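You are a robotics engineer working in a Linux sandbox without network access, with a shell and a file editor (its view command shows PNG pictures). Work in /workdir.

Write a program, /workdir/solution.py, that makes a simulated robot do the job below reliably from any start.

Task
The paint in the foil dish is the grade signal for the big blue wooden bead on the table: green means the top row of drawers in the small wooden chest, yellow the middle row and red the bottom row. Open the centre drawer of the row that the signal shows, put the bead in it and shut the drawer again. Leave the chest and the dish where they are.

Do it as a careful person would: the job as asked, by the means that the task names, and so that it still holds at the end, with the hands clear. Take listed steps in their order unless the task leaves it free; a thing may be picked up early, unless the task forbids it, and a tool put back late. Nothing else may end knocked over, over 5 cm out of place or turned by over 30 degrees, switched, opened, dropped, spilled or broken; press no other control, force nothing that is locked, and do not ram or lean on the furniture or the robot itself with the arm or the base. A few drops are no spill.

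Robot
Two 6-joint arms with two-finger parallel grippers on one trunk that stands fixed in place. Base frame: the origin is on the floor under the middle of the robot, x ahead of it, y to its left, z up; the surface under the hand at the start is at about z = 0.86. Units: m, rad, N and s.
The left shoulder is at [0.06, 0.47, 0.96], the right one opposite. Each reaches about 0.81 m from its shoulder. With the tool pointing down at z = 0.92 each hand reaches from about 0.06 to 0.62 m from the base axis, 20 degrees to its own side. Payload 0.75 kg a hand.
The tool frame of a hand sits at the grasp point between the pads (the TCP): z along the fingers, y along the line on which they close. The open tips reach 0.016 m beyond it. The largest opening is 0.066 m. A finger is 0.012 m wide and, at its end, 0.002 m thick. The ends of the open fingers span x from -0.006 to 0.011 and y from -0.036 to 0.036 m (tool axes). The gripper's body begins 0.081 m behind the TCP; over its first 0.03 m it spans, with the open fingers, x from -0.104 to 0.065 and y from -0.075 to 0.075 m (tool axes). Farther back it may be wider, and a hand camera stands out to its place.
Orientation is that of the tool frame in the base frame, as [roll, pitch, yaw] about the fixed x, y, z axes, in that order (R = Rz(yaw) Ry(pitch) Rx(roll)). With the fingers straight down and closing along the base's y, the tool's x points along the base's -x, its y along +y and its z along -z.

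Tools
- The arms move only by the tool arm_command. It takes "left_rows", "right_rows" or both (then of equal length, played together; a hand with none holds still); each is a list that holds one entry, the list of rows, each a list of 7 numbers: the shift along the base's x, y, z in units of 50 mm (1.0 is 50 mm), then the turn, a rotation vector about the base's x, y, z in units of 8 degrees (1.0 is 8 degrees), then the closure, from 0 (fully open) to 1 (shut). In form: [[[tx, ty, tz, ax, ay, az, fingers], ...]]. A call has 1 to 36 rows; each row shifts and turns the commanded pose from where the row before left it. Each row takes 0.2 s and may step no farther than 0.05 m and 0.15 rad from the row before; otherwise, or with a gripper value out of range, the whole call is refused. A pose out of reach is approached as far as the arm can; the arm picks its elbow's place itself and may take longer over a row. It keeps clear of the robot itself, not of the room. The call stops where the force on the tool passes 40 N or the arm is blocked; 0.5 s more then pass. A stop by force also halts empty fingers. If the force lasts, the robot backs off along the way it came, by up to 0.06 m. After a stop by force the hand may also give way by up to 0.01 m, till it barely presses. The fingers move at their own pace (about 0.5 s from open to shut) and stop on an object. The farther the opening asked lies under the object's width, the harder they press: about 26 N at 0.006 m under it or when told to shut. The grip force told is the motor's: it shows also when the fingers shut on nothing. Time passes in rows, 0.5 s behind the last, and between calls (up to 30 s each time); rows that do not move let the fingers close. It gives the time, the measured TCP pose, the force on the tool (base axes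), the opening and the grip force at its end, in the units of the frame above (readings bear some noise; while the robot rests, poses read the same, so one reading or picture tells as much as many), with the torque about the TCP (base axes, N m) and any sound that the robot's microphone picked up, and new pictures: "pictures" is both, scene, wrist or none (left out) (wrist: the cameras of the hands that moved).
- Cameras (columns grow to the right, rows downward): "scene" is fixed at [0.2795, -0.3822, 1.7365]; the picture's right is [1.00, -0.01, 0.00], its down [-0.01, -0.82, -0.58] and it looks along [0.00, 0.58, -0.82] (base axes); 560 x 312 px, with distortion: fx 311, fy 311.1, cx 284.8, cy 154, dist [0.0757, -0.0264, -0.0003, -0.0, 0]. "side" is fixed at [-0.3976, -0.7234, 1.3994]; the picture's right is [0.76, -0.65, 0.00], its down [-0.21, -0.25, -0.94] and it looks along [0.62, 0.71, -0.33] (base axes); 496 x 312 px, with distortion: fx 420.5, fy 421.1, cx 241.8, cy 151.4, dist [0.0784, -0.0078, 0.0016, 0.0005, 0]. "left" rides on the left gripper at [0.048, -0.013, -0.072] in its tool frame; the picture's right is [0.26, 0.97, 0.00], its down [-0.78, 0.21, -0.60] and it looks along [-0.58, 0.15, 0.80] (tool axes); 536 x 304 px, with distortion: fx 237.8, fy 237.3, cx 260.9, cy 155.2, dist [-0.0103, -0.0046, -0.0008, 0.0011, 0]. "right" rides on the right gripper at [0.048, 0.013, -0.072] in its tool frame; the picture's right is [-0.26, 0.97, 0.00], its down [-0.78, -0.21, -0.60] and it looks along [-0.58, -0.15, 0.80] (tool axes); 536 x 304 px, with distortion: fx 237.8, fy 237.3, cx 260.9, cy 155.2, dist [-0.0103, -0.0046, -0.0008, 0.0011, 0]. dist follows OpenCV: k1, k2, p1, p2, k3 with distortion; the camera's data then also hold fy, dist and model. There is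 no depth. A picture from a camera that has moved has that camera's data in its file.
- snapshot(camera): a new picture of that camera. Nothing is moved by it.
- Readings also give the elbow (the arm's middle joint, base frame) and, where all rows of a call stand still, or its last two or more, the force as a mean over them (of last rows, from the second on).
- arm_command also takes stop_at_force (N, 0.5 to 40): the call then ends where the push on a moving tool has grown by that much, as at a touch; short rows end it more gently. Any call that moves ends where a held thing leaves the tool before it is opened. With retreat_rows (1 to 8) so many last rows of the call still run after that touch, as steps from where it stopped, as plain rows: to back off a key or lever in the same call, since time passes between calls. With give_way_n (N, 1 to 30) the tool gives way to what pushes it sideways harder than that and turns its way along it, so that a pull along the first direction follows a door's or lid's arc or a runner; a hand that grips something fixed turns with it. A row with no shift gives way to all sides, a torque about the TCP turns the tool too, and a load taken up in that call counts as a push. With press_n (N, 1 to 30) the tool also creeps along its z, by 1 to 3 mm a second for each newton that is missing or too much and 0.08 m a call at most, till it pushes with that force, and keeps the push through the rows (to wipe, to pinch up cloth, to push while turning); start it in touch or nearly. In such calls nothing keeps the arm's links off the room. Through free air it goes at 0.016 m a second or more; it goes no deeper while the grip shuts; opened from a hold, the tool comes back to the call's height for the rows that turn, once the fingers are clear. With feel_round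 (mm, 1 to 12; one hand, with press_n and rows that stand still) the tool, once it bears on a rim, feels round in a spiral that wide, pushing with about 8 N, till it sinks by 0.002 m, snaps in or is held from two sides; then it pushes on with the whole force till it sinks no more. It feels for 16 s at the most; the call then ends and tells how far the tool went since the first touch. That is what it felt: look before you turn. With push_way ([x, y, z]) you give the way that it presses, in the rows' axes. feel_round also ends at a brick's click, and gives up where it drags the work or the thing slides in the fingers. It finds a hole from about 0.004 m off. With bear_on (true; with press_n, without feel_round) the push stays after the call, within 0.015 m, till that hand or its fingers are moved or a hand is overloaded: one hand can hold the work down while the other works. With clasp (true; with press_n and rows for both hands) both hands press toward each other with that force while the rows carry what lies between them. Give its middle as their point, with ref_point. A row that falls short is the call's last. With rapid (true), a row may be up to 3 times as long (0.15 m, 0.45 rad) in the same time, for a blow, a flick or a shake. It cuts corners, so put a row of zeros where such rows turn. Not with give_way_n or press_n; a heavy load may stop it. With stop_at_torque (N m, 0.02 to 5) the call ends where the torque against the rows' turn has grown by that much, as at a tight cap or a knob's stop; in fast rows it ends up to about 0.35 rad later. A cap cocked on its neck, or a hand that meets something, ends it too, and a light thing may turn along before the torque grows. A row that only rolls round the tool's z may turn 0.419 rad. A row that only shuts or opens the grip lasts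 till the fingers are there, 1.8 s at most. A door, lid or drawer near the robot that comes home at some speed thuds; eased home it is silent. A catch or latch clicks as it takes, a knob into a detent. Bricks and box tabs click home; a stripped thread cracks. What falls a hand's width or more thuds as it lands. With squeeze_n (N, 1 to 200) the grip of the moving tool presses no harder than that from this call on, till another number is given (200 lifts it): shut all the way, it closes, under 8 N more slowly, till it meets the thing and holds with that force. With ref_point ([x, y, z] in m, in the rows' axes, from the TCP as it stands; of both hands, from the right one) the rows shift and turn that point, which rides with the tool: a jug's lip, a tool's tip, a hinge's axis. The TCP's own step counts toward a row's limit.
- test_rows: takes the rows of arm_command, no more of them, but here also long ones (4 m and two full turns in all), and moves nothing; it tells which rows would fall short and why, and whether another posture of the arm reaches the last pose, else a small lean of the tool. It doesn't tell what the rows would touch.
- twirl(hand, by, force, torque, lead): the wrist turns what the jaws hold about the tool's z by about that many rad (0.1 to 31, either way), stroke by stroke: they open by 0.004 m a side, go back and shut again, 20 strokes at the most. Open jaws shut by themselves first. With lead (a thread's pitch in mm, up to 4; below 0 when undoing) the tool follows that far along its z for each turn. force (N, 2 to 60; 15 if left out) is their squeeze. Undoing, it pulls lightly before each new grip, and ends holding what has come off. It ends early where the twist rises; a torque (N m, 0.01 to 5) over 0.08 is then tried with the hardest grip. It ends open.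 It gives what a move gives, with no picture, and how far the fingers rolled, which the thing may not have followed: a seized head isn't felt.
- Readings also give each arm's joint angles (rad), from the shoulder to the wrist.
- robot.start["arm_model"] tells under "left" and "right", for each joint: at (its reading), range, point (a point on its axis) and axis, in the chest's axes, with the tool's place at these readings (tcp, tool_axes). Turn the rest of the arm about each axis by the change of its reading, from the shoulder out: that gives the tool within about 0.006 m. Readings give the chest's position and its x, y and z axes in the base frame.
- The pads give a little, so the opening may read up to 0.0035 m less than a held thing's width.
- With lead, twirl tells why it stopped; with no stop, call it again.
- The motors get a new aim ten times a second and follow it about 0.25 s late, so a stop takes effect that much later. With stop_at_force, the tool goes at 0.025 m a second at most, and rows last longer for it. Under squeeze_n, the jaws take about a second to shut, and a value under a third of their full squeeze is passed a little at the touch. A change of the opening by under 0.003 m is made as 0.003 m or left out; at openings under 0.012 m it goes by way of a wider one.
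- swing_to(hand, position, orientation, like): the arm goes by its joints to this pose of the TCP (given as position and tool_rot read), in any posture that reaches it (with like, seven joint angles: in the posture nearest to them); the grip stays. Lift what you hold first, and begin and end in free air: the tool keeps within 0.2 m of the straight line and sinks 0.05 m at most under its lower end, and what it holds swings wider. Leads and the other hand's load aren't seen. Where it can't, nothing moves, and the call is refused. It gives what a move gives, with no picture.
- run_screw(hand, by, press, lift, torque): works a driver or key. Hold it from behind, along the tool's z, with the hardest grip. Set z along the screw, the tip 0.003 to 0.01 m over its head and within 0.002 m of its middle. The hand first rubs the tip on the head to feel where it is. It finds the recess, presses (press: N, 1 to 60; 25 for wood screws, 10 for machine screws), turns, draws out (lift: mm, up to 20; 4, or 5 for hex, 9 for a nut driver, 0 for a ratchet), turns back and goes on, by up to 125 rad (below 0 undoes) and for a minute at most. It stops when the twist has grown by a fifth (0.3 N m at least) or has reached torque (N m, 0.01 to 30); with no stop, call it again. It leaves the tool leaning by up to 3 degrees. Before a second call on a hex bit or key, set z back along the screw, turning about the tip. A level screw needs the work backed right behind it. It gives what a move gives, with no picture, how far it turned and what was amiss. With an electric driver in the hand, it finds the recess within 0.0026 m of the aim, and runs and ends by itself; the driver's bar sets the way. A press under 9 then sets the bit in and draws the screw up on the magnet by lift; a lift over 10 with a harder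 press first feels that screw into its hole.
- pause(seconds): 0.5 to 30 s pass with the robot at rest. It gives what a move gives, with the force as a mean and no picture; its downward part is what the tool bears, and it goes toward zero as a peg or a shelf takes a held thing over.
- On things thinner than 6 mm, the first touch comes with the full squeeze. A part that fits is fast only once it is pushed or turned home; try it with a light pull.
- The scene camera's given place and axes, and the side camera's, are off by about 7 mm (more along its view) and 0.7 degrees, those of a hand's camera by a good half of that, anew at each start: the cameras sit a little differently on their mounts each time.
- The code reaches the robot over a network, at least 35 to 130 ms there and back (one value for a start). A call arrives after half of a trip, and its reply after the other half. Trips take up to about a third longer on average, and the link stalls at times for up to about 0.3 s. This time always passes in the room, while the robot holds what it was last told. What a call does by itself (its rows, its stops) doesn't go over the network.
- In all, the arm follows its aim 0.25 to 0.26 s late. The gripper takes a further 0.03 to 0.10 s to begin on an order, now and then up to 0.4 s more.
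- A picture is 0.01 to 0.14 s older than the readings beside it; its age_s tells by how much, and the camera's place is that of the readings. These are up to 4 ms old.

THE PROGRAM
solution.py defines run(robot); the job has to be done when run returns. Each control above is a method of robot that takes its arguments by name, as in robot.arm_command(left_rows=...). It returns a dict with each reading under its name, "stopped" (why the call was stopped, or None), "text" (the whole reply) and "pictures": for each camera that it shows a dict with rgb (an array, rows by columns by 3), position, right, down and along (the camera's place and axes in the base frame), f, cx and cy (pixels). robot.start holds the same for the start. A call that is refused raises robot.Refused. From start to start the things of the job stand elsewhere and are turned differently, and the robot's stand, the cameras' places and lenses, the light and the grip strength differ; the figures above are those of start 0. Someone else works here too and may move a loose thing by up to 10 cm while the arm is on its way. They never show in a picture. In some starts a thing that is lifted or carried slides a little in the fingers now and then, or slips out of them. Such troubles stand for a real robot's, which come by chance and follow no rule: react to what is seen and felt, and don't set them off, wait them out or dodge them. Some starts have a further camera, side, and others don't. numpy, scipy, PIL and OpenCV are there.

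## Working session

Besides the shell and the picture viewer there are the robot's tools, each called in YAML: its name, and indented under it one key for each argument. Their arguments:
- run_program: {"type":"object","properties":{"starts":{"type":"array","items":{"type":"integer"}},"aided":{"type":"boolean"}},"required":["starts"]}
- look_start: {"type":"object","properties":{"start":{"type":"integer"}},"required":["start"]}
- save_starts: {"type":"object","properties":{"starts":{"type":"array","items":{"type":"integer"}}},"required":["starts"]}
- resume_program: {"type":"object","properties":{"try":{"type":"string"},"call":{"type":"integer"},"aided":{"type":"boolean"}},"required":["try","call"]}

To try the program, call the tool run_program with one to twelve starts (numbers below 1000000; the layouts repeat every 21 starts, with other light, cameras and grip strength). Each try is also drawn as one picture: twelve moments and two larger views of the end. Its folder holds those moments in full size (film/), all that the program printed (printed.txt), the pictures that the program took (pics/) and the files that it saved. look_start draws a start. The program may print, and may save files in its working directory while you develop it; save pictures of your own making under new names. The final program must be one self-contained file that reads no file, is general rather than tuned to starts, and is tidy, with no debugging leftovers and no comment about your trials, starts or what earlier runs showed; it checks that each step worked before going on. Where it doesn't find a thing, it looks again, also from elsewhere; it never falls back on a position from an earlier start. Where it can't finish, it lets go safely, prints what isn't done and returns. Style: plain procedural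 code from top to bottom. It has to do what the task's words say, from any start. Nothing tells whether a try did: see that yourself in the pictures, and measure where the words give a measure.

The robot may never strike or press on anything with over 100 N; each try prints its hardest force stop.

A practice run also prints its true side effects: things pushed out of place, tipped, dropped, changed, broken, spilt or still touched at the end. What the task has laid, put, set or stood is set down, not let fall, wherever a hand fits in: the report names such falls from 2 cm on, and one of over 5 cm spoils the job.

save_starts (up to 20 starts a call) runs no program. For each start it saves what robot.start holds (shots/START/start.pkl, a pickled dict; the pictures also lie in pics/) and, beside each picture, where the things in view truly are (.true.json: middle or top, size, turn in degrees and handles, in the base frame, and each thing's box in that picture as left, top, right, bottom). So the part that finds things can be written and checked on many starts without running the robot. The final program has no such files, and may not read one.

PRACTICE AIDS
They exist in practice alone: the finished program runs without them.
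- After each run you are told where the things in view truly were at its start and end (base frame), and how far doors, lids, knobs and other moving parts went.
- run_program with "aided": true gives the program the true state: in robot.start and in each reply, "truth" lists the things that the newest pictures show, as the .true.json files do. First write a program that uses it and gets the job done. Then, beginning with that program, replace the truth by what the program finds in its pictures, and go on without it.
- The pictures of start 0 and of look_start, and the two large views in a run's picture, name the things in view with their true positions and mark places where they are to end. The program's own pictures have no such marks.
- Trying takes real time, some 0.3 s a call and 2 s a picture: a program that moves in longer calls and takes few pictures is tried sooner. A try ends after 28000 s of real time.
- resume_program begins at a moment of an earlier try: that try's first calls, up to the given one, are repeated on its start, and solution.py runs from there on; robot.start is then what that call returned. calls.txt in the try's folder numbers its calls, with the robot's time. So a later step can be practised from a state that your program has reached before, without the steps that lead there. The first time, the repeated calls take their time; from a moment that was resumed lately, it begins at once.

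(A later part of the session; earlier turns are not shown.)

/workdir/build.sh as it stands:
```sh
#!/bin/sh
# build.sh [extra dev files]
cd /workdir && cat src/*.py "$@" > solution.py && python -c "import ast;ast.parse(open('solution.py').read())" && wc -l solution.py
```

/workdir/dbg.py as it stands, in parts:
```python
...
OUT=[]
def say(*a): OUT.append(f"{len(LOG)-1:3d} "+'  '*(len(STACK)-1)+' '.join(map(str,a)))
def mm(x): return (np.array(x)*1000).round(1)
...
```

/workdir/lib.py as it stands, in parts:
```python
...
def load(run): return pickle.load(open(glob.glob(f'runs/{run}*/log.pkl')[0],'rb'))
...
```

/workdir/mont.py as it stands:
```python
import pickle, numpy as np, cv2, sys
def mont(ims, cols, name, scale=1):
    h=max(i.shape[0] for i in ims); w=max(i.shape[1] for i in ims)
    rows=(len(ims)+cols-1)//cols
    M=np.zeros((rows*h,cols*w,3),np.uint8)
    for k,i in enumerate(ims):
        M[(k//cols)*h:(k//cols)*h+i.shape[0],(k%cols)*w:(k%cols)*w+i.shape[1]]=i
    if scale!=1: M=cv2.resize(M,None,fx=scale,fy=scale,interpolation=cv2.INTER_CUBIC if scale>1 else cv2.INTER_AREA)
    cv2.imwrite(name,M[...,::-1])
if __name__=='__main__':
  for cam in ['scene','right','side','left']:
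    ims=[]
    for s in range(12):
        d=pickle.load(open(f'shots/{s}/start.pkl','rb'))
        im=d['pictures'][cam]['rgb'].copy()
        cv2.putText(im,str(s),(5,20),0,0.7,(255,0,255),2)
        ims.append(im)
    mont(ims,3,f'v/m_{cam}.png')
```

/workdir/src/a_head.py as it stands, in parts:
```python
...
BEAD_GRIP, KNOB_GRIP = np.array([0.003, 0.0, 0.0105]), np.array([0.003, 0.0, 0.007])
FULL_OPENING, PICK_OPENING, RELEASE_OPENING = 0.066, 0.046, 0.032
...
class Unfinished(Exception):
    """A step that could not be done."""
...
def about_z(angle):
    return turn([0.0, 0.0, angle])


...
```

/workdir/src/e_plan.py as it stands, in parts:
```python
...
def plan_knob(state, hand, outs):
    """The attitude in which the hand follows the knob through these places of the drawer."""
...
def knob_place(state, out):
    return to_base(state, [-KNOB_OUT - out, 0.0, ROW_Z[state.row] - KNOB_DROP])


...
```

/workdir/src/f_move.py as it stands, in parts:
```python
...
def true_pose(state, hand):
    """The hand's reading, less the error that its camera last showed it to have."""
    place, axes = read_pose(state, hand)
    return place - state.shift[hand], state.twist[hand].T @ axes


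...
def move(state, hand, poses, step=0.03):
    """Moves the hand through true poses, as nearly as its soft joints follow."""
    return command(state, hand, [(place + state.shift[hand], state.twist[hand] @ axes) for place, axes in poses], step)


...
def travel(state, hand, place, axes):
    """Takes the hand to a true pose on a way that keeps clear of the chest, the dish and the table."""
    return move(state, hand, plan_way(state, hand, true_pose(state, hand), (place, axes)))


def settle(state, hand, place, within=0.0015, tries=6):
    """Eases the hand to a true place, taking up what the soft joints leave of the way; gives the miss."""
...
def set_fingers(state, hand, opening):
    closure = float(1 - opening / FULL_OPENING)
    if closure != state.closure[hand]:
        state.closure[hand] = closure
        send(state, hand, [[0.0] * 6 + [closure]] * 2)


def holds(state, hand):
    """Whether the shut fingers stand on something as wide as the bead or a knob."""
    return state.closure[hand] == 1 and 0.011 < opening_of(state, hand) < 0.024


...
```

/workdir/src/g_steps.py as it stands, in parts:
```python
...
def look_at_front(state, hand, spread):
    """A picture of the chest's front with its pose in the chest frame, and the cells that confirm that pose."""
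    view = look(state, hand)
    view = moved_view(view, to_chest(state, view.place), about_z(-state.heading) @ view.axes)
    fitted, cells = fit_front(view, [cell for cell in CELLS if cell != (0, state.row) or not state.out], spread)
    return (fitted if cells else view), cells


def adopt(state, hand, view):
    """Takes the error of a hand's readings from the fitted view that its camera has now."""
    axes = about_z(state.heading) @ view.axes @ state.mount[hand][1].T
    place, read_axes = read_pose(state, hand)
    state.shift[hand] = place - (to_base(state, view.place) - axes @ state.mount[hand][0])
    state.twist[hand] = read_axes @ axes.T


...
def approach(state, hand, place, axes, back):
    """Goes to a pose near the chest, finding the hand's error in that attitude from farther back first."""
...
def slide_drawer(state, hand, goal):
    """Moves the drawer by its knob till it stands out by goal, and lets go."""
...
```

```bash
cd /workdir; cat src/f_move.py src/g_steps.py
```

```text
# ---------------------------------------------------------------- moving

def read_pose(state, hand):
    return (np.array(state.reading[f"{hand}_position"]),
            Rotation.from_euler("xyz", state.reading[f"{hand}_tool_rot"]).as_matrix())


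def true_pose(state, hand):
    """The hand's reading, less the error that its camera last showed it to have."""
    place, axes = read_pose(state, hand)
    return place - state.shift[hand], state.twist[hand].T @ axes


def opening_of(state, hand):
    return state.reading[f"{hand}_width"]


def send(state, hand, rows, **options):
    """Plays rows; says whether they ran to their end."""
    for first in range(0, len(rows), 36):
        state.reading = state.robot.arm_command(**{f"{hand}_rows": [rows[first:first + 36]]}, **options)
        astray = first + 36 >= len(rows) and np.linalg.norm(read_pose(state, hand)[0] - state.aim[hand][0]) > 0.03
        if state.reading["stopped"] or "out of reach" in state.reading["text"] or astray:
            state.aim[hand] = read_pose(state, hand)
            return False
    return True


def command(state, hand, poses, step):
    """Leads the hand's commanded pose straight from each of the poses to the next."""
    rows = []
    for place, axes in poses:
        start, before = state.aim[hand]
        swing = lean_and_yaw(hand, axes) - lean_and_yaw(hand, before)
        sweep = np.linalg.norm(swing[:2]) + abs(swing[2])
        count = int(np.ceil(max(np.linalg.norm(place - start) / step, sweep / 0.14) - 1e-6))
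        for now in attitudes_between(hand, before, axes, np.linspace(0, 1, count + 1)[1:]):
            rows.append([*((place - start) / count / 0.05).tolist(),
                         *(np.degrees(turn_vector(now @ before.T)) / 8).tolist(), state.closure[hand]])
            before = now
        state.aim[hand] = (place, axes)
    return send(state, hand, rows)


def move(state, hand, poses, step=0.03):
    """Moves the hand through true poses, as nearly as its soft joints follow."""
    return command(state, hand, [(place + state.shift[hand], state.twist[hand] @ axes) for place, axes in poses], step)


def nudge(state, hand, by, step=0.01):
    place, axes = state.aim[hand]
    return command(state, hand, [(place + by, axes)], step)


def travel(state, hand, place, axes):
    """Takes the hand to a true pose on a way that keeps clear of the chest, the dish and the table."""
    return move(state, hand, plan_way(state, hand, true_pose(state, hand), (place, axes)))


def settle(state, hand, place, within=0.0015, tries=6):
    """Eases the hand to a true place, taking up what the soft joints leave of the way; gives the miss."""
    for _ in range(tries):
        miss = place - true_pose(state, hand)[0]
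        strain = state.aim[hand][0] - read_pose(state, hand)[0]
        if np.linalg.norm(miss) < within or np.linalg.norm(strain) > 0.018 or not nudge(state, hand, 0.85 * miss):
            break
    return np.linalg.norm(place - true_pose(state, hand)[0])


def set_fingers(state, hand, opening):
    closure = float(1 - opening / FULL_OPENING)
    if closure != state.closure[hand]:
        state.closure[hand] = closure
        send(state, hand, [[0.0] * 6 + [closure]] * 2)


def holds(state, hand):
    """Whether the shut fingers stand on something as wide as the bead or a knob."""
    return state.closure[hand] == 1 and 0.011 < opening_of(state, hand) < 0.024


def look(state, hand):
    """Lets the hand come to rest and takes a picture with its camera."""
    send(state, hand, [[0.0] * 6 + [state.closure[hand]]], pictures="wrist")
    place, axes = true_pose(state, hand)
    return make_view(state.reading["pictures"][hand], place + axes @ state.mount[hand][0],
                     axes @ state.mount[hand][1])


def fixed_views(state):
    return [reported_view(state.robot.snapshot(camera=name)["pictures"][name])
            for name in ("scene", "side") if name in state.robot.start["pictures"]]


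def station(hand, index):
    """The poses high over the table from which a hand looks round; the first is its resting place."""
    x, y, lean, toward = STATIONS[index]
    return np.array([x, y * SIDE[hand], STATION_Z]), attitude(lean, toward * SIDE[hand], toward * SIDE[hand])


def rest(state, hand):
    if np.linalg.norm(true_pose(state, hand)[0] - station(hand, 0)[0]) > 0.05:
        travel(state, hand, *station(hand, 0))


def take_over(state, hand):
    """Gives a hand the space before the chest."""
    rest(state, HANDS[hand == "left"])


def new_state(robot):
    state = SimpleNamespace(robot=robot, reading=robot.start, aim={}, closure={}, mount={}, shift={}, twist={},
                            origin=None, heading=None, dish=None, bead=None, row=None, out=0.0,
                            todo=["open the drawer", "put the bead in", "shut the drawer"])
    for hand in HANDS:
        place, axes = state.aim[hand] = read_pose(state, hand)
        camera = reported_view(robot.start["pictures"][hand])
        state.mount[hand] = (axes.T @ (camera.place - place), axes.T @ camera.axes)
        state.closure[hand], state.shift[hand], state.twist[hand] = 0.0, np.zeros(3), np.eye(3)
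    return state


# ---------------------------------------------------------------- the steps

def calibrate_cameras(state, views):
    """Finds where each hand's camera truly sits, from the fingers in its pictures."""
    for hand, view in views.items():
        place, axes = state.mount[hand]
        start = make_view(state.robot.start["pictures"][hand], place, axes)
        state.mount[hand] = (fit_mount([moved_view(view, place, axes), start]), axes)
        view.place = view.place + view.axes @ axes.T @ (state.mount[hand][0] - place)


def survey(state):
    """Finds the chest, the dish with its colour and the bead, from more and more places if need be."""
    views = []
    for index in range(1, len(STATIONS)):
        seen = {}
        for hand in HANDS:
            move(state, hand, [station(hand, index)])
            seen[hand] = look(state, hand)
            move(state, hand, [station(hand, 0)])
        if not views:
            calibrate_cameras(state, seen)
            seen.update({hand + " at rest": look(state, hand) for hand in HANDS})
            views += fixed_views(state)
        views += seen.values()
        chest, dish, state.bead = find_chest(views), find_dish(views), find_bead(views, within_reach)
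        missing = [name for name, found in (("chest", chest), ("dish", dish), ("bead", state.bead)) if found is None]
        if not missing:
            (state.origin, state.heading), (colour, state.dish) = chest, dish
            state.row = ROW_OF_COLOUR[colour]
            print(f"The paint is {colour}.")
            return
    raise Unfinished(f"no {' and no '.join(missing)} found")


def within_reach(place):
    return place[0] > 0.1 and min(np.linalg.norm(place - SHOULDER * [1, SIDE[hand], 1]) for hand in HANDS) < 0.72


def look_at_front(state, hand, spread):
    """A picture of the chest's front with its pose in the chest frame, and the cells that confirm that pose."""
    view = look(state, hand)
    view = moved_view(view, to_chest(state, view.place), about_z(-state.heading) @ view.axes)
    fitted, cells = fit_front(view, [cell for cell in CELLS if cell != (0, state.row) or not state.out], spread)
    return (fitted if cells else view), cells


def adopt(state, hand, view):
    """Takes the error of a hand's readings from the fitted view that its camera has now."""
    axes = about_z(state.heading) @ view.axes @ state.mount[hand][1].T
    place, read_axes = read_pose(state, hand)
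    state.shift[hand] = place - (to_base(state, view.place) - axes @ state.mount[hand][0])
    state.twist[hand] = read_axes @ axes.T


def face_chest(state, hand, relocate=False):
    """Looks at the whole front, to find the hand's error or, with relocate, the chest's place."""
    take_over(state, hand)
    set_fingers(state, hand, FULL_OPENING)
    for spot, lean in FRONT_SPOTS:
        pose = plan_look(state, hand, spot, lean)
        if pose is None or not travel(state, hand, pose.place, pose.axes):
            continue
        view, cells = look_at_front(state, hand, 0.07)
        if not cells:
            continue
        if relocate:
            place, axes = true_pose(state, hand)
            turned = axes @ state.mount[hand][1] @ view.axes.T
            state.heading = np.arctan2(turned[1, 0] - turned[0, 1], turned[0, 0] + turned[1, 1])
            state.origin[:2] = (place + axes @ state.mount[hand][0] - about_z(state.heading) @ view.place)[:2]
        if all(len(set(indices)) == 3 for indices in zip(*cells)):
            adopt(state, hand, view)
            return view
    raise Unfinished("the chest's front can't be made out")


def approach(state, hand, place, axes, back):
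    """Goes to a pose near the chest, finding the hand's error in that attitude from farther back first."""
    set_fingers(state, hand, FULL_OPENING)
    outward = -about_z(state.heading)[:, 0]
    for distance, spread in ((back, 0.028), (back + 0.04, 0.04), (back + 0.08, 0.05)):
        travel(state, hand, place + distance * outward, axes)
        far, cells = look_at_front(state, hand, spread)
        if cells:
            break
    else:
        raise Unfinished("the chest's front can't be made out")
    adopt(state, hand, far)
    far.reading = read_pose(state, hand)[0]
    move(state, hand, [(place, axes)], 0.02)
    near, cells = look_at_front(state, hand, 0.012)
    if cells:
        adopt(state, hand, near)
    return far, near, bool(cells)


def grip_knob(state, hand, goal):
    """Takes the knob between the fingers; says whether they have it."""
    plan = plan_knob(state, hand, (state.out, goal))
    if plan is None:
        raise Unfinished("the knob is out of reach")
    axes = plan.axes[0]
    far, near, located = approach(state, hand, plan.places[0] + about_z(state.heading) @ [-0.035, 0, 0.01], axes, 0.065)
    if located:
        read, seen = read_pose(state, hand)[0] - far.reading, near.place - far.place
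        state.heading = np.arctan2(read[1], read[0]) - np.arctan2(seen[1], seen[0])
        adopt(state, hand, near)
    place = knob_place(state, state.out) - true_pose(state, hand)[1] @ KNOB_GRIP
    settle(state, hand, place - 0.025 * about_z(state.heading)[:, 0], 0.003)
    if settle(state, hand, place) < 0.004:
        set_fingers(state, hand, 0.0)
    return holds(state, hand)


def slide_drawer(state, hand, goal):
    """Moves the drawer by its knob till it stands out by goal, and lets go."""
    gripped = grip_knob(state, hand, goal)
    inward, across = about_z(state.heading).T[:2]
    start, start_out, aside, stuck = read_pose(state, hand)[0], state.out, 0.0, 0
    way = np.sign(start_out - goal)
    while gripped and stuck < 3 and way * (state.out - goal) > 0.0007:
        left = way * (state.out - goal)
        stride = np.clip(0.6 * left, 0.002, 0.025)
        moved = read_pose(state, hand)[0] - start
        follow = 0.7 * (moved @ across - aside)
        aside += follow
        gripped = nudge(state, hand, way * stride * inward + follow * across, 0.006) and holds(state, hand)
        state.out = start_out - (read_pose(state, hand)[0] - start) @ inward
        stuck = stuck + 1 if left - way * (state.out - goal) < 0.3 * stride else 0
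    set_fingers(state, hand, FULL_OPENING)
    nudge(state, hand, -0.04 * inward + [0, 0, 0.012], 0.015)


def look_into_drawer(state, hand):
    """Two views into the open drawer, a slanting and a steep one; they also tell how far it stands out."""
    pose = plan_look(state, hand, (-0.075, 0.0, max(0.15, ROW_Z[state.row] + 0.08)), 8)
    if pose is None:
        raise Unfinished("the hand can't get over the drawer")
    far, near, _ = approach(state, hand, pose.place, pose.axes, 0.06)
    outs = [out for out in (drawer_out(view, state.row) for view in (far, near)) if out is not None]
    if outs:
        state.out = outs[0]
    return [far, near]


def open_drawer(state, hand):
    """Pulls the drawer out and plans where the bead is to be let go in it."""
    take_over(state, hand)
    for _ in range(3):
        slide_drawer(state, hand, DRAWER_PULL)
        views = look_into_drawer(state, hand)
        if state.out > DRAWER_PULL - 0.008:
            break
    else:
        raise Unfinished("the drawer doesn't open")
    release = plan_release(state, hand, state.out, see_contents(views, state.row, state.out))
    if release is None:
        raise Unfinished("the bead has no room in the drawer")
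    release.blue = blue_in_drawer(views[1], state.row, DRAWER_PULL)
    approach(state, hand, release.place - PLACE_HOVER * release.axes[:, 2], release.axes, 0.06)
    release.error = state.shift[hand], state.twist[hand]
    return release


def shut_drawer(state, hand):
    take_over(state, hand)
    for attempt in range(4):
        slide_drawer(state, hand, -0.0005 - 0.001 * attempt)
        out = drawer_out(face_chest(state, hand), state.row)
        if out is not None:
            state.out = out if out > 0.002 else 0.0
            if not state.out:
                return
    raise Unfinished("the drawer doesn't shut")


def sight_bead(state, hand):
    """Updates the bead's place from a close look; says whether it was seen."""
    sightings = [sighting for sighting in sight_beads(look(state, hand))
                 if sighting.roundness > 0.7 and np.linalg.norm(sighting.by_size - state.bead) < 0.14]
    if not sightings:
        return False
    place = max(sightings, key=lambda sighting: sighting.roundness + 5 * sighting.by_size[2]).by_size
    state.shift[hand] = state.shift[hand] + [0, 0, place[2] - BEAD_Z]
    state.bead = np.array([place[0], place[1], BEAD_Z])
    return True


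def pick_bead(state, plan):
    """Goes down on the bead by sight, grips it and lifts it; says whether the hand has it."""
    hand, axes, planned = plan.hand, plan.axes, state.bead
    take_over(state, hand)
    set_fingers(state, hand, PICK_OPENING)
    travel(state, hand, plan.place - PICK_HOVER * axes[:, 2], axes)
    for back in (0.03, 0.008, 0.0, 0.0, 0.0, 0.0):
        if not sight_bead(state, hand):
            state.bead_seen = False
            break
        if np.linalg.norm(state.bead - planned) > 0.015:
            break
        place, now = true_pose(state, hand)
        target = state.bead + [0, 0, 0.0005] - now @ BEAD_GRIP
        if np.linalg.norm(target - place) < 0.0025:
            set_fingers(state, hand, 0.0)
            break
        settle(state, hand, target - back * now[:, 2], 0.0015 + 0.1 * back)
    above = state.bead - axes @ BEAD_GRIP - PICK_HOVER * axes[:, 2]
    place = true_pose(state, hand)[0]
    nudge(state, hand, (above - place) @ axes[:, 2] * axes[:, 2] + [0, 0, 0.01], 0.015)
    return holds(state, hand)


def let_go_at(state, hand, place, axes, hover):
    """Carries the bead to a pose and opens the fingers there; says whether it got there in them."""
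    travel(state, hand, place - hover * axes[:, 2], axes)
    for back in (hover, 0.6 * hover, 0.15 * hover, 0.0):
        if holds(state, hand):
            settle(state, hand, place - back * axes[:, 2], 0.0015 + 0.02 * back, 4)
    arrived = holds(state, hand)
    set_fingers(state, hand, RELEASE_OPENING)
    below = (true_pose(state, hand)[0] - place) @ axes[:, 2] + hover
    nudge(state, hand, -np.clip(below, 0, hover) * axes[:, 2], 0.012)
    return arrived


def bead_in_drawer(state, hand, release):
    blue = blue_in_drawer(look_into_drawer(state, hand)[1], state.row, DRAWER_PULL)
    before = cv2.dilate(release.blue.astype(np.uint8), np.ones((3, 3)))
    return (blue & (before == 0)).sum() >= 6


def search_bead(state):
    """Looks for a bead that is no longer where it was seen."""
    def allowed(place):
        x, y, _ = to_chest(state, place)
        hidden = x > 0 and abs(y) < CHEST_WIDTH / 2 or x > -state.out and abs(y) < GAP_WIDTH / 2 and state.row == 0
        return within_reach(place) and not hidden and np.linalg.norm(place - state.bead) < 0.4

    hands = sorted(HANDS, key=lambda hand: -SIDE[hand] * state.bead[1])
    views = []
    for index in range(1, len(STATIONS)):
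        for hand in hands:
            take_over(state, hand)
            set_fingers(state, hand, FULL_OPENING)
            travel(state, hand, *station(hand, index))
            views += [look(state, hand)] + ([] if views else fixed_views(state))
            found = find_bead(views, allowed)
            if found is not None:
                state.bead, state.bead_seen = found, True
                return True
    return False


def plan_fetch(state, hand, bead):
    """The hand's grip on the bead with the drawer open; None if it has none, or the bead bars the opening."""
    if not state.out:
        knob = plan_knob(state, hand, np.linspace(0, DRAWER_PULL + 0.06, 12))
        boxes = [box_round(to_chest(state, bead), BEAD_RADIUS + 0.015)]
        if knob and room(state, hand_balls(hand, FULL_OPENING), knob.places + [0, 0, 0.0], knob.axes, boxes, ).min() < 0.004:
            return None
    return plan_pick(state, hand, bead, state.out or DRAWER_PULL)


def hand_over(state, plan, taker):
    """Moves the bead to a spot before the chest from which the other hand, or the same, can fetch it."""
    nearest = min(state.bead[0], state.dish[0] - DISH_RADIUS + BEAD_RADIUS)
    best_score, best = -np.inf, None
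    for spot in to_base(state, grid((-0.1, -0.13, -0.16), np.arange(-0.18, 0.19, 0.03), (BEAD_HALF_HEIGHT,)).reshape(-1, 3)):
        if spot[0] >= nearest:
            fetch = plan_fetch(state, taker, spot)
            put = fetch and plan_pick(state, plan.hand, spot, state.out, np.degrees(np.arccos(-plan.axes[2, 2])))
            if put and fetch.score + put.score > best_score:
                best_score, best = fetch.score + put.score, (spot, put)
    if best is None:
        return False
    spot, put = best
    if pick_bead(state, plan):
        state.bead = spot
        state.bead_seen = let_go_at(state, plan.hand, put.place + [0, 0, 0.001], put.axes, PICK_HOVER)
    return True


def choose_hand(state):
    """The hand that reaches the knob and has the most room in the open drawer."""
    plans = [plan_release(state, hand, DRAWER_PULL, []) for hand in HANDS if plan_knob(state, hand, (0, DRAWER_PULL))]
    plans = [plan for plan in plans if plan]
    if not plans:
        raise Unfinished("the drawer is out of reach")
    return max(plans, key=lambda plan: plan.score).hand


def put_bead_in(state, hand):
    """Opens the drawer and gets the bead into it, wherever the bead has got to meanwhile."""
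    release = None
    state.bead_seen = True
    for _ in range(14):
        if not state.bead_seen and not search_bead(state):
            if not state.out:
                raise Unfinished("the bead is lost")
            shut_drawer(state, hand)
            continue
        fetch = plan_fetch(state, hand, state.bead)
        if fetch and not state.out:
            release = open_drawer(state, hand)
        elif fetch:
            if pick_bead(state, fetch):
                state.shift[hand], state.twist[hand] = release.error
                let_go_at(state, hand, release.place, release.axes, PLACE_HOVER)
                state.bead_seen = False
                if bead_in_drawer(state, hand, release):
                    return
        else:
            plans = [plan for plan in (plan_pick(state, helper, state.bead, state.out) for helper in HANDS) if plan]
            if not (plans and hand_over(state, max(plans, key=lambda plan: plan.score), hand)):
                if not state.out:
                    raise Unfinished("the bead is out of reach")
                shut_drawer(state, hand)
    raise Unfinished("the bead doesn't stay in the fingers")


def run(robot):
    state = new_state(robot)
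    try:
        survey(state)
        hand = choose_hand(state)
        face_chest(state, hand, relocate=True)
        put_bead_in(state, hand)
        shut_drawer(state, hand)
        rest(state, hand)
        print("The bead is in its drawer and the drawer is shut.")
    except (Unfinished, robot.Refused) as problem:
        print("Not done:", problem)
```

```bash
cd /workdir; cat dbg.py lib.py pull.py showlog.py; ls runs; cat runs/007_start5/trace.txt | head -150
```

```text
# ---- development logging
import pickle as _pk, time as _tm
np.set_printoptions(precision=1,suppress=True,linewidth=200)
LOG=[]; STACK=['']; EXTRA=[]
class Rec:
    def __init__(s,robot): s.r=robot; s.start=robot.start; s.Refused=robot.Refused; LOG.append(('start',dict(robot.start)))
    def __getattr__(s,n):
        f=getattr(s.r,n)
        def g(**k):
            r=f(**k); LOG.append((STACK[-1],dict(r,args=k,fn=n)))
            notes=[l for l in r['text'].split('\n') if 'heard' in l or 'out of reach' in l]
            if r.get('stopped') or notes: say('!!',r.get('stopped'),[l[:150] for l in notes])
            return r
        return g
OUT=[]
def say(*a): OUT.append(f"{len(LOG)-1:3d} "+'  '*(len(STACK)-1)+' '.join(map(str,a)))
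def mm(x): return (np.array(x)*1000).round(1)
def desc(state,p):
    if not p: return None
    ly=np.degrees(lean_and_yaw(p.hand,p.axes))
    return f"{p.hand} at {mm(to_chest(state,p.place+p.axes@BEAD_GRIP))} lean {np.hypot(*ly[:2]):.0f} toward {np.degrees(np.arctan2(ly[0],-ly[1])):.0f} yaw {ly[2]:.0f} score {p.score*1000:.1f}"
def wrap(name,after=None,push=True):
    f=globals()[name]
    def g(*a,**k):
        if push: say(name); STACK.append(name)
        try: r=f(*a,**k)
        finally:
            if push: STACK.pop()
        if after:
            t=after(r,*a,**k)
            if t is not None: say('->',name,t)
        return r
    globals()[name]=g
def _front(r,s,h,*a,**k):
    EXTRA.append((len(LOG)-1,h,r[0].place,r[0].axes,s.out)); return f"{len(r[1])} {getattr(r[0],'n',None)}"
wrap('survey',lambda r,s:f"chest {mm(s.origin)} {np.degrees(s.heading):.1f} dish {mm(s.dish)} bead {mm(s.bead)}")
wrap('face_chest',lambda r,s,*a,**k:f"chest {mm(s.origin)} {np.degrees(s.heading):.1f}")
wrap('look_at_front',_front,False)
wrap('adopt',lambda r,s,h,v:f"shift {mm(s.shift[h])} twist {np.degrees(turn_vector(s.twist[h]))}",False)
wrap('grip_knob',lambda r,s,h,g:f"{r} w {opening_of(s,h)} heading {np.degrees(s.heading):.1f}")
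wrap('slide_drawer',lambda r,s,*a:f"out {mm(s.out)}")
wrap('drawer_out',lambda r,*a:f"{None if r is None else mm(r)}",False)
wrap('look_into_drawer')
wrap('see_contents',lambda r,*a:(EXTRA.append(('contents',r)),len(r))[1],False)
wrap('plan_release',lambda r,s,*a:f"{desc(s,r)}",False)
wrap('open_drawer'); wrap('shut_drawer'); wrap('hand_over',lambda r,*a:r)
wrap('search_bead',lambda r,s:f"{r} {mm(s.bead)}")
wrap('sight_bead',lambda r,s,h:f"{r} {mm(s.bead)} shiftz {mm(s.shift[h][2])} in tool {mm((s.bead-true_pose(s,h)[0])@true_pose(s,h)[1])}",False)
wrap('pick_bead',lambda r,s,p:f"{r} w {opening_of(s,p.hand)} {desc(s,p)}")
wrap('let_go_at',lambda r,*a:r); wrap('bead_in_drawer',lambda r,*a:r)
wrap('settle',lambda r,s,h,*a:f"miss {mm(r)} lead {mm(s.aim[h][0]-read_pose(s,h)[0])} F {s.reading[h+'_contact_force']}" if r>0.003 else None,False)
_run=run
def run(robot):
    t=_tm.process_time()
    try: _run(Rec(robot))
    finally:
        _pk.dump(LOG,open('log.pkl','wb')); _pk.dump(EXTRA,open('extra.pkl','wb')); open('trace.txt','w').write('\n'.join(OUT)+'\n')
        print('calls',len(LOG),'time',[r['time'] for _,r in LOG if 'time' in r][-1],'cpu',round(_tm.process_time()-t))
import pickle,sys,glob,json,time
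exec(''.join(open(f).read() for f in sorted(glob.glob('src/*.py'))))
from mont import mont
np.set_printoptions(precision=3,suppress=True,linewidth=200)
def load(run): return pickle.load(open(glob.glob(f'runs/{run}*/log.pkl')[0],'rb'))
def pose_of(r,h): return np.array(r[h+'_position']),Rotation.from_euler('xyz',r[h+'_tool_rot']).as_matrix()
def mount_of(L,h):
    st=L[0][1]; p,R=pose_of(st,h); c=reported_view(st['pictures'][h]); m=(R.T@(c.place-p),R.T@c.axes)
    vs=[make_view(r['pictures'][h],*m) for t,r in L if h in r.get('pictures',{}) and r.get(h+'_width',0)>0.064][:2]
    return fit_mount(vs),m[1]
def hview(r,h,m,shift=np.zeros(3),twist=np.eye(3)):
    p,R=pose_of(r,h); p=p-shift; R=twist.T@R
    return make_view(r['pictures'][h],p+R@m[0],R@m[1])
from lib import *
L=load(sys.argv[1]); h=sys.argv[2] if len(sys.argv)>2 else 'left'; aim=np.array(L[0][1][h+'_position']); p0=None
for i,(t,r) in enumerate(L[1:],1):
    rows=r['args'].get(h+'_rows')
    if not rows: continue
    aim=aim+np.array(rows[0])[:,:3].sum(0)*0.05
    if t in sys.argv[3:] or (t in('slide_drawer','grip_knob') and len(sys.argv)<4):
        p=np.array(r[h+'_position']); print(i,t[:5],r['time'],(p*1000).round(1),'lead',((aim-p)*1000).round(1),'F',r[h+'_contact_force'],'w',r[h+'_width'],np.degrees(r[h+'_joint angles'][0]).round(2))
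import pickle,sys,cv2,numpy as np
from mont import mont
L=pickle.load(open(sys.argv[1],'rb'))
cams=sys.argv[2].split(','); ims=[]
sel=sys.argv[4].split(',') if len(sys.argv)>4 else None
for i,(tag,r) in enumerate(L):
    if sel and str(i) not in sel: continue
    for c,p in r.get('pictures',{}).items():
        if c in cams:
            im=p['rgb'].copy()
            if c in('left','right'): im=im[::-1,::-1].copy()
            cv2.putText(im,f'{i} {tag} {c}',(5,15),0,0.5,(255,0,255),1); ims.append(im)
mont(ims,int(sys.argv[3]),'v/log.png',scale=float(sys.argv[5]) if len(sys.argv)>5 else 1)
003_start2
004_start2
005_start3
006_start21
006_start30
006_start4
006_start7
007_start5
  0 survey
 10 -> survey chest [485.4  37.8 860. ] -6.0 dish [ 352. -342.  870.] bead [ 337.8 -164.6  868. ]
 10 -> plan_release left at [-48.  -0.  87.] lean 16 toward -6 yaw -6 score 9.3
 10 -> plan_release right at [-32.  18.  91.] lean 36 toward 24 yaw -6 score 3.9
 10 face_chest
 12   -> look_at_front 7 (197, 134)
 12   -> adopt shift [ 0.9 -0.2  2.9] twist [-0.5 -2.   0. ]
 12 -> face_chest chest [462.3  31.  860. ] -1.0
 12 open_drawer
 12   slide_drawer
 12     grip_knob
 14       -> look_at_front 7 (178, 146)
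 14       -> adopt shift [-1.6 -1.3  3.2] twist [-0.2 -1.4 -1.3]
 16       -> look_at_front 4 (127, 91)
 16       -> adopt shift [-1.8 -0.3  3.3] twist [-0.  -1.4 -1.2]
 16       -> adopt shift [-1.8 -0.5  3.3] twist [-0.  -1.4 -1. ]
 21     -> grip_knob True w 0.0168 heading -1.2
 31   -> slide_drawer out 103.8
 31   look_into_drawer
 33     -> look_at_front 3 (63, 55)
 33     -> adopt shift [3.3 1.2 0.7] twist [-0.  -1.9  1.1]
 35     -> look_at_front 5 (93, 41)
 35     -> adopt shift [2.9 3.2 0.8] twist [ 0.1 -1.8  1.1]
 35     -> drawer_out 104.0
 35     -> drawer_out 103.8
 35   -> see_contents 130
 35   -> plan_release left at [-29.   0.  91.] lean 20 toward -1 yaw -1 score 8.8
 37   -> look_at_front 4 (75, 65)
 37   -> adopt shift [3.1 1.8 2.1] twist [-0.2 -1.7  0.7]
 39   -> look_at_front 5 (121, 45)
 39   -> adopt shift [2.9 3.3 1.8] twist [ 0.  -1.8  0.9]
 39 pick_bead
 42   -> sight_bead True [ 329.  -169.8  868. ] shiftz 4.5 in tool [ 4.  -7.7 90.1]
 45   -> sight_bead True [ 334.6 -171.5  868. ] shiftz 0.8 in tool [ 0.8  1.9 47.6]
 48   -> sight_bead True [ 334.1 -169.7  868. ] shiftz 1.4 in tool [ 4.6  1.  17.3]
 51   -> sight_bead True [ 335.2 -170.1  868. ] shiftz 1.0 in tool [ 2.4  0.3 12.1]
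 53 -> pick_bead True w 0.0185 left at [-120.5 -198.1    8. ] lean 39 toward -41 yaw -41 score 20.2
 53 let_go_at
 62 -> let_go_at True
 62 bead_in_drawer
 62   look_into_drawer
 65     -> look_at_front 2 (47, 37)
 65     -> adopt shift [2.9 1.6 0.1] twist [-0.2 -2.2  0.9]
 67     -> look_at_front 5 (94, 41)
 67     -> adopt shift [3.1 3.1 0.9] twist [ 0.1 -1.9  1.1]
 67     -> drawer_out 103.5
 67     -> drawer_out 103.8
 67 -> bead_in_drawer True
 67 shut_drawer
 67   slide_drawer
 67     grip_knob
 69       -> look_at_front 5 (140, 119)
 69       -> adopt shift [-1.4 -4.5  2.9] twist [-0.6 -1.3 -0.9]
 71       -> look_at_front 4 (113, 91)
 71       -> adopt shift [-1.2 -3.5  2.9] twist [-0.3 -1.4 -0.9]
 71       -> adopt shift [-1.3 -6.6  2.9] twist [-0.4 -1.4  0.2]
 76     -> grip_knob True w 0.0168 heading -2.3
 85   -> slide_drawer out -0.4
 85   face_chest
 87     -> look_at_front 6 (168, 114)
 87     -> adopt shift [  1.9 -10.5   3.3] twist [-0.7 -1.8  1.9]
 87   -> face_chest chest [462.3  31.  860. ] -2.3
 87   -> drawer_out 0.3
```

View /workdir/start0/pics/000_scene.png

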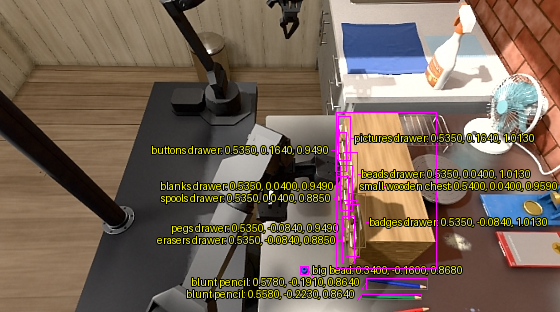

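```bash
cd /workdir; python pull.py 007; python showlog.py runs/007_start5/log.pkl left 3 12,14,16,33,35,39,42,48,51,65,67,87 0.9
```

```text
13 grip_ 23.8 [339.4  35.1 974.2] lead [ 5.7 -2.3 -5.9] F [-0.3, -3.7, 5.6] w 0.066 75.52
14 grip_ 24.6 [339.9  34.9 973.7] lead [ 5.2 -2.1 -5.4] F [-1.2, -2.8, 6.0] w 0.066 75.52
15 grip_ 26.6 [402.8  35.5 970. ] lead [ 4.8 -4.9 -1.4] F [-7.1, 16.3, 1.1] w 0.066 67.78
16 grip_ 27.4 [403.3  35.3 970. ] lead [ 4.3 -4.7 -1.4] F [-7.7, 13.3, 1.1] w 0.066 67.72
17 grip_ 29.0 [414.6  32.7 958.1] lead [ 5.  -5.3  0.9] F [-7.2, 15.8, 0.6] w 0.066 66.52
18 grip_ 29.8 [416.9  31.2 958.7] lead [ 5.1 -4.9  0.9] F [-8.0, 16.6, 1.1] w 0.066 66.41
19 grip_ 31.1 [439.   29.9 958.5] lead [ 4.7 -3.8  1.1] F [-8.3, 14.9, 0.3] w 0.066 64.0
20 grip_ 31.9 [441.7  30.3 958.2] lead [ 4.9 -3.2  1.6] F [-7.7, 12.9, 0.7] w 0.066 63.6
21 grip_ 33.5 [442.6  31.3 957.9] lead [ 4.  -4.2  1.9] F [-6.6, 15.5, 0.3] w 0.0168 63.43
22 slide 35.1 [425.4  31.1 957.6] lead [-3.8 -3.5  2.2] F [12.2, -17.4, 3.1] w 0.0168 65.49
23 slide 36.7 [401.9  31.2 957.6] lead [-5.3 -3.5  2.2] F [10.2, -15.2, 2.5] w 0.0168 68.18
24 slide 38.3 [375.6  31.2 957.6] lead [-4.  -3.4  2.2] F [9.9, -15.3, 2.1] w 0.0168 71.28
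25 slide 39.7 [354.5  31.2 957.6] lead [-4.5 -3.4  2.2] F [9.7, -16.0, 1.6] w 0.0168 73.91
26 slide 40.7 [345.8  31.2 957.3] lead [-4.8 -3.7  2.5] F [9.1, -15.9, 1.6] w 0.0168 75.0
27 slide 41.5 [342.9  31.  957.5] lead [-5.6 -3.7  2.3] F [9.6, -13.0, 0.7] w 0.0168 75.29
28 slide 42.3 [340.4  31.1 957.3] lead [-5.1 -4.   2.5] F [8.5, -12.7, 2.3] w 0.0168 75.57
29 slide 43.1 [338.8  31.  957.5] lead [-5.5 -3.9  2.3] F [7.3, -9.8, 1.0] w 0.0168 75.92
30 slide 44.5 [331.7  29.6 953.4] lead [ 1.6 -2.5  6.4] F [3.1, -9.0, -1.2] w 0.0657 76.6
31 slide 45.7 [292.7  28.2 958.6] lead [ 0.6 -0.3 13.2] F [3.5, -18.9, -4.4] w 0.0657 81.59
68 grip_ 112.9 [242.8  39.5 971.2] lead [ 1.1 -0.8 -4.9] F [0.3, -2.5, 4.5] w 0.066 88.01
69 grip_ 113.7 [242.5  39.7 971.2] lead [ 1.4 -1.  -4.9] F [2.0, -1.7, 4.7] w 0.066 88.18
70 grip_ 115.7 [300.8  34.8 970.2] lead [ 3.5 -5.1 -1.9] F [-3.9, 15.9, 0.7] w 0.066 80.27
71 grip_ 116.5 [301.2  34.4 970.3] lead [ 3.1 -4.7 -2. ] F [-2.5, 13.3, 1.5] w 0.066 80.27
72 grip_ 118.1 [311.8  32.6 960.1] lead [ 3.8 -6.4 -2. ] F [-4.7, 15.2, 0.9] w 0.066 79.01
73 grip_ 118.9 [313.5  30.2 957.8] lead [ 4.4 -5.9 -1.2] F [-5.1, 15.8, 1.3] w 0.066 78.72
74 grip_ 120.1 [335.8  29.5 958.5] lead [ 4.2 -5.9 -1.4] F [-4.9, 15.4, 1.0] w 0.066 75.97
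75 grip_ 120.9 [338.4  28.8 958. ] lead [ 4.7 -5.4 -1. ] F [-5.3, 15.0, 1.7] w 0.066 75.69
76 grip_ 122.3 [339.6  28.3 958.6] lead [ 3.5 -4.9 -1.6] F [-4.7, 18.6, 0.9] w 0.0168 75.52
77 slide 124.0 [362.   28.7 958.7] lead [ 6.1 -6.3 -1.7] F [-10.1, 18.6, 3.2] w 0.0168 72.82
78 slide 125.6 [387.9  28.6 958.7] lead [ 5.2 -6.3 -1.7] F [-10.0, 20.3, 3.2] w 0.0168 69.67
79 slide 127.2 [414.7  29.  959. ] lead [ 3.4 -6.7 -2. ] F [-10.9, 20.7, 1.7] w 0.0168 66.69
80 slide 128.4 [432.2  29.1 958.8] lead [ 3.4 -6.2 -1.8] F [-11.7, 20.6, 2.1] w 0.0168 64.8
81 slide 129.4 [438.4  29.3 958.9] lead [ 4.1 -5.8 -1.9] F [-11.3, 17.9, 2.5] w 0.0168 64.11
82 slide 130.2 [441.8  29.2 958.8] lead [ 3.9 -5.2 -1.8] F [-11.2, 19.6, 1.3] w 0.0168 63.71
83 slide 131.0 [443.6  29.  958.8] lead [ 4.1 -4.9 -1.8] F [-14.2, 18.7, 3.4] w 0.0168 63.48
84 slide 132.2 [445.2  27.6 957.6] lead [ 2.5 -3.5 -0.6] F [-4.9, 8.3, 2.3] w 0.0657 63.43
85 slide 133.4 [409.1  26.8 951.8] lead [-1.3 -1.1 17.2] F [8.5, -18.6, -3.6] w 0.0657 67.38
```

View /workdir/v/log.png

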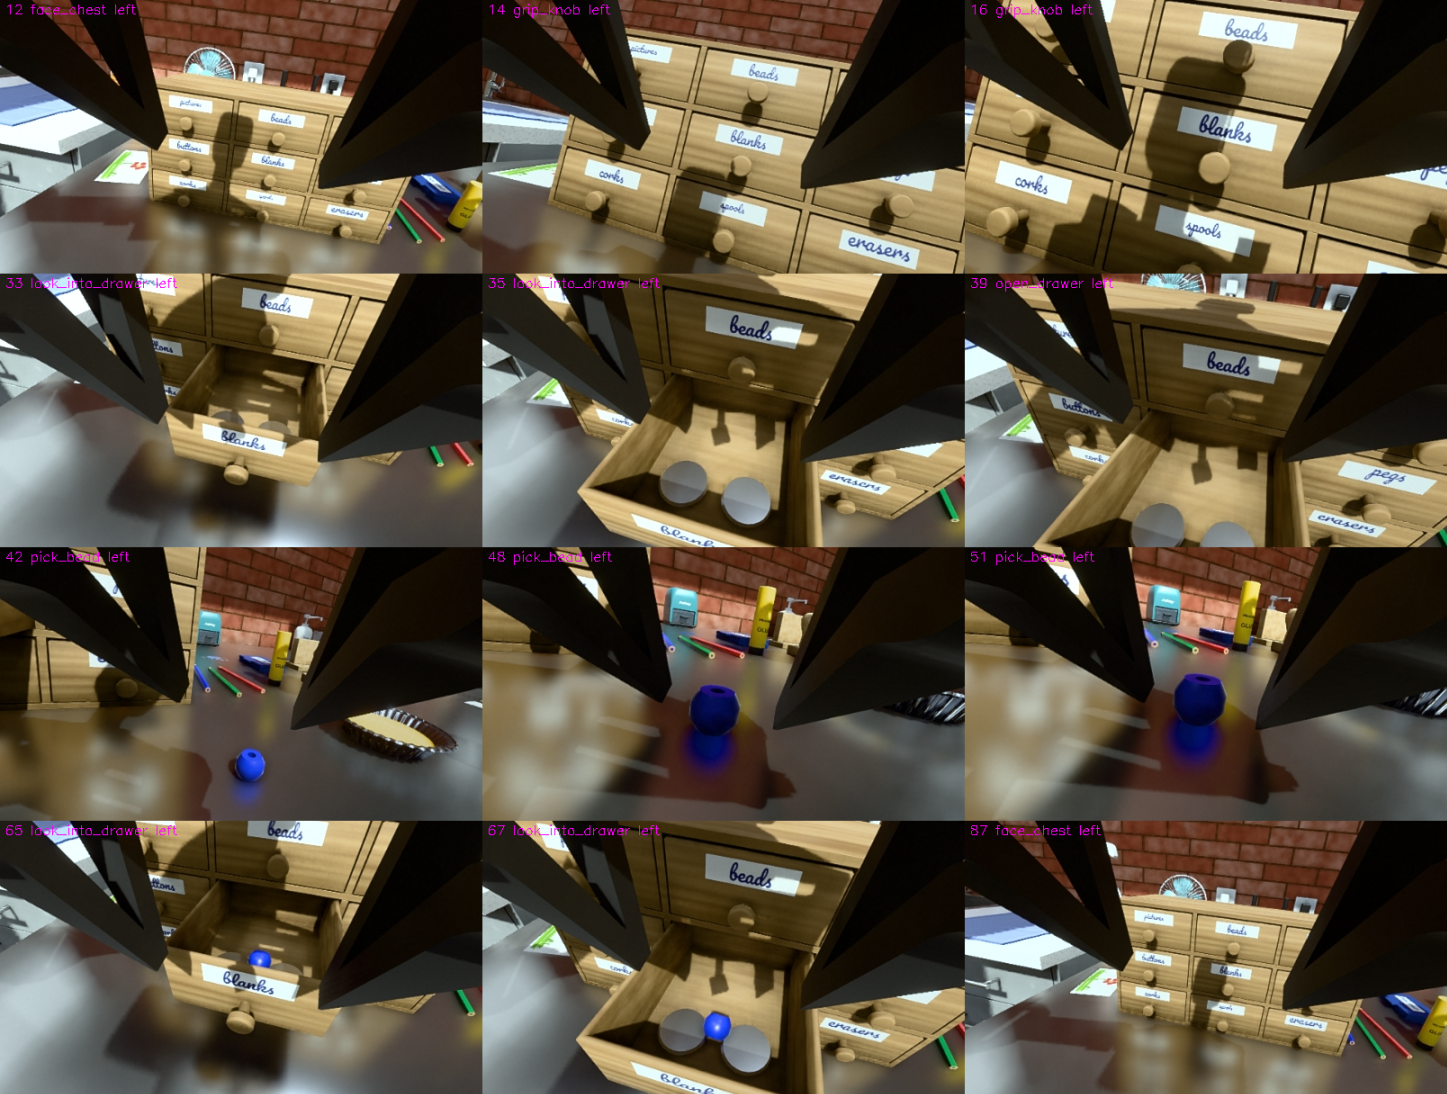

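```bash
cd /workdir; cp -r src src_v1; python - <<'E'
import re
p='src/g_steps.py'; s=open(p).read()
old=s[s.index('def approach('):s.index('def slide_drawer(')]
new='''def approach(state, hand, place, axes, back):
    """Goes to a pose near the chest, finding the hand's error in that attitude from farther back first.

    Gives both views, and the angle by which the way in showed the chest's heading to be off.
    """
    set_fingers(state, hand, FULL_OPENING)
    inward, across = about_z(state.heading).T[:2]
    for distance, spread in ((back, 0.028), (back + 0.04, 0.04), (back + 0.08, 0.05)):
        travel(state, hand, place - distance * inward, axes)
        far, cells = look_at_front(state, hand, spread)
        if cells:
            break
    else:
        raise Unfinished("the chest's front can't be made out")
    adopt(state, hand, far)
    far_shift = state.shift[hand]
    move(state, hand, [(place, axes)], 0.02)
    near, _ = look_at_front(state, hand, 0.012)
    adopt(state, hand, near)
    return far, near, (state.shift[hand] - far_shift) @ across / distance


def grip_knob(state, hand, goal):
    """Takes the knob between the fingers; says whether they have it."""
    plan = plan_knob(state, hand, (state.out, goal))
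    if plan is None:
        raise Unfinished("the knob is out of reach")
    before = plan.places[0] + about_z(state.heading) @ [-0.035, 0.0, 0.01]
    _, near, veer = approach(state, hand, before, plan.axes[0], 0.065)
    state.heading += veer
    adopt(state, hand, near)
    place = knob_place(state, state.out) - true_pose(state, hand)[1] @ KNOB_GRIP
    settle(state, hand, place - 0.025 * about_z(state.heading)[:, 0], 0.003)
    if settle(state, hand, place) < 0.004:
        set_fingers(state, hand, 0.0)
    return holds(state, hand)


'''
s=s.replace(old,new)
open(p,'w').write(s)
p='dbg.py'; s=open(p).read()
s=s.replace("""            return r
        return g
OUT""","""            if r.get('truth') and r.get('pictures'): truth(r['truth'])
            return r
        return g
LAST={}
def truth(T):
    for t in T:
        n=t.get('name','')
        if n in('big bead','small wooden chest','blanks drawer','spools drawer','beads drawer') or 'dish' in n:
            p=np.array(t.get('middle',t.get('top')),float); v=(p,t.get('turn'))
            if n in LAST and np.linalg.norm(p-LAST[n][0])>0.0006 and (n=='big bead' or 'drawer' not in n or abs(p[0]-LAST[n][0][0])>0.002): say('   TRUE',n,mm(p),t.get('turn'))
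            if n not in LAST or np.linalg.norm(p-LAST[n][0])>0.0006: LAST[n]=v
OUT""")
open(p,'w').write(s)
E
python -c "
import json;d=json.load(open('/workdir/shots/0/pics/000_scene.true.json')); print(str(d)[:900])"; ./build.sh dbg.py
```

```text
{'time_s': 0.0, 'things': [{'name': 'blanks drawer', 'centre': [0.535, 0.04, 0.949], 'handles': [[0.451, 0.04, 0.949]], 'moves': 'slides', 'axis': [-1.0, 0.0, 0.0], 'now': 0.0, 'shut_open': [0.0, 0.11], 'box': [340, 165, 352, 210]}, {'name': 'big bead', 'centre': [0.34, -0.16, 0.868], 'size': [0.02, 0.02, 0.016], 'yaw': 180.0, 'tilt': 0, 'foot_top_z': [0.86, 0.876], 'box': [300, 266, 308, 274]}, {'name': 'badges drawer', 'centre': [0.535, -0.084, 1.013], 'handles': [[0.451, -0.084, 1.013]], 'moves': 'slides', 'axis': [-1.0, 0.0, 0.0], 'now': 0.0, 'shut_open': [0.0, 0.11], 'box': [349, 193, 365, 247]}, {'name': 'beads drawer', 'centre': [0.535, 0.04, 1.013], 'handles': [[0.451, 0.04, 1.013]], 'moves': 'slides', 'axis': [-1.0, 0.0, 0.0], 'now': 0.0, 'shut_open': [0.0, 0.11], 'box': [343, 152, 357, 200]}, {'name': 'pegs drawer', 'centre': [0.535, -0.084, 0.949], 'handles': [[0.451, -0.084, 
1175 solution.py
```

```bash
cd /workdir; python - <<'E'
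p='dbg.py'; s=open(p).read()
a=s.index('def truth(T):'); b=s.index('OUT=[]')
s=s[:a]+'''def truth(T):
    if isinstance(T,dict): T=T.get('things',[])
    for t in T:
        n=t.get('name','')
        if n in('big bead','small wooden chest') or 'dish' in n:
            p=np.array(t['centre'],float)
            if n in LAST and np.linalg.norm(p-LAST[n])>0.0006: say('   TRUE',n,mm(p),t.get('yaw'),t.get('tilt'))
            if n not in LAST or np.linalg.norm(p-LAST[n])>0.0006: LAST[n]=p
'''+s[b:]
open(p,'w').write(s)
E
./build.sh dbg.py
```

```text
1176 solution.py
```

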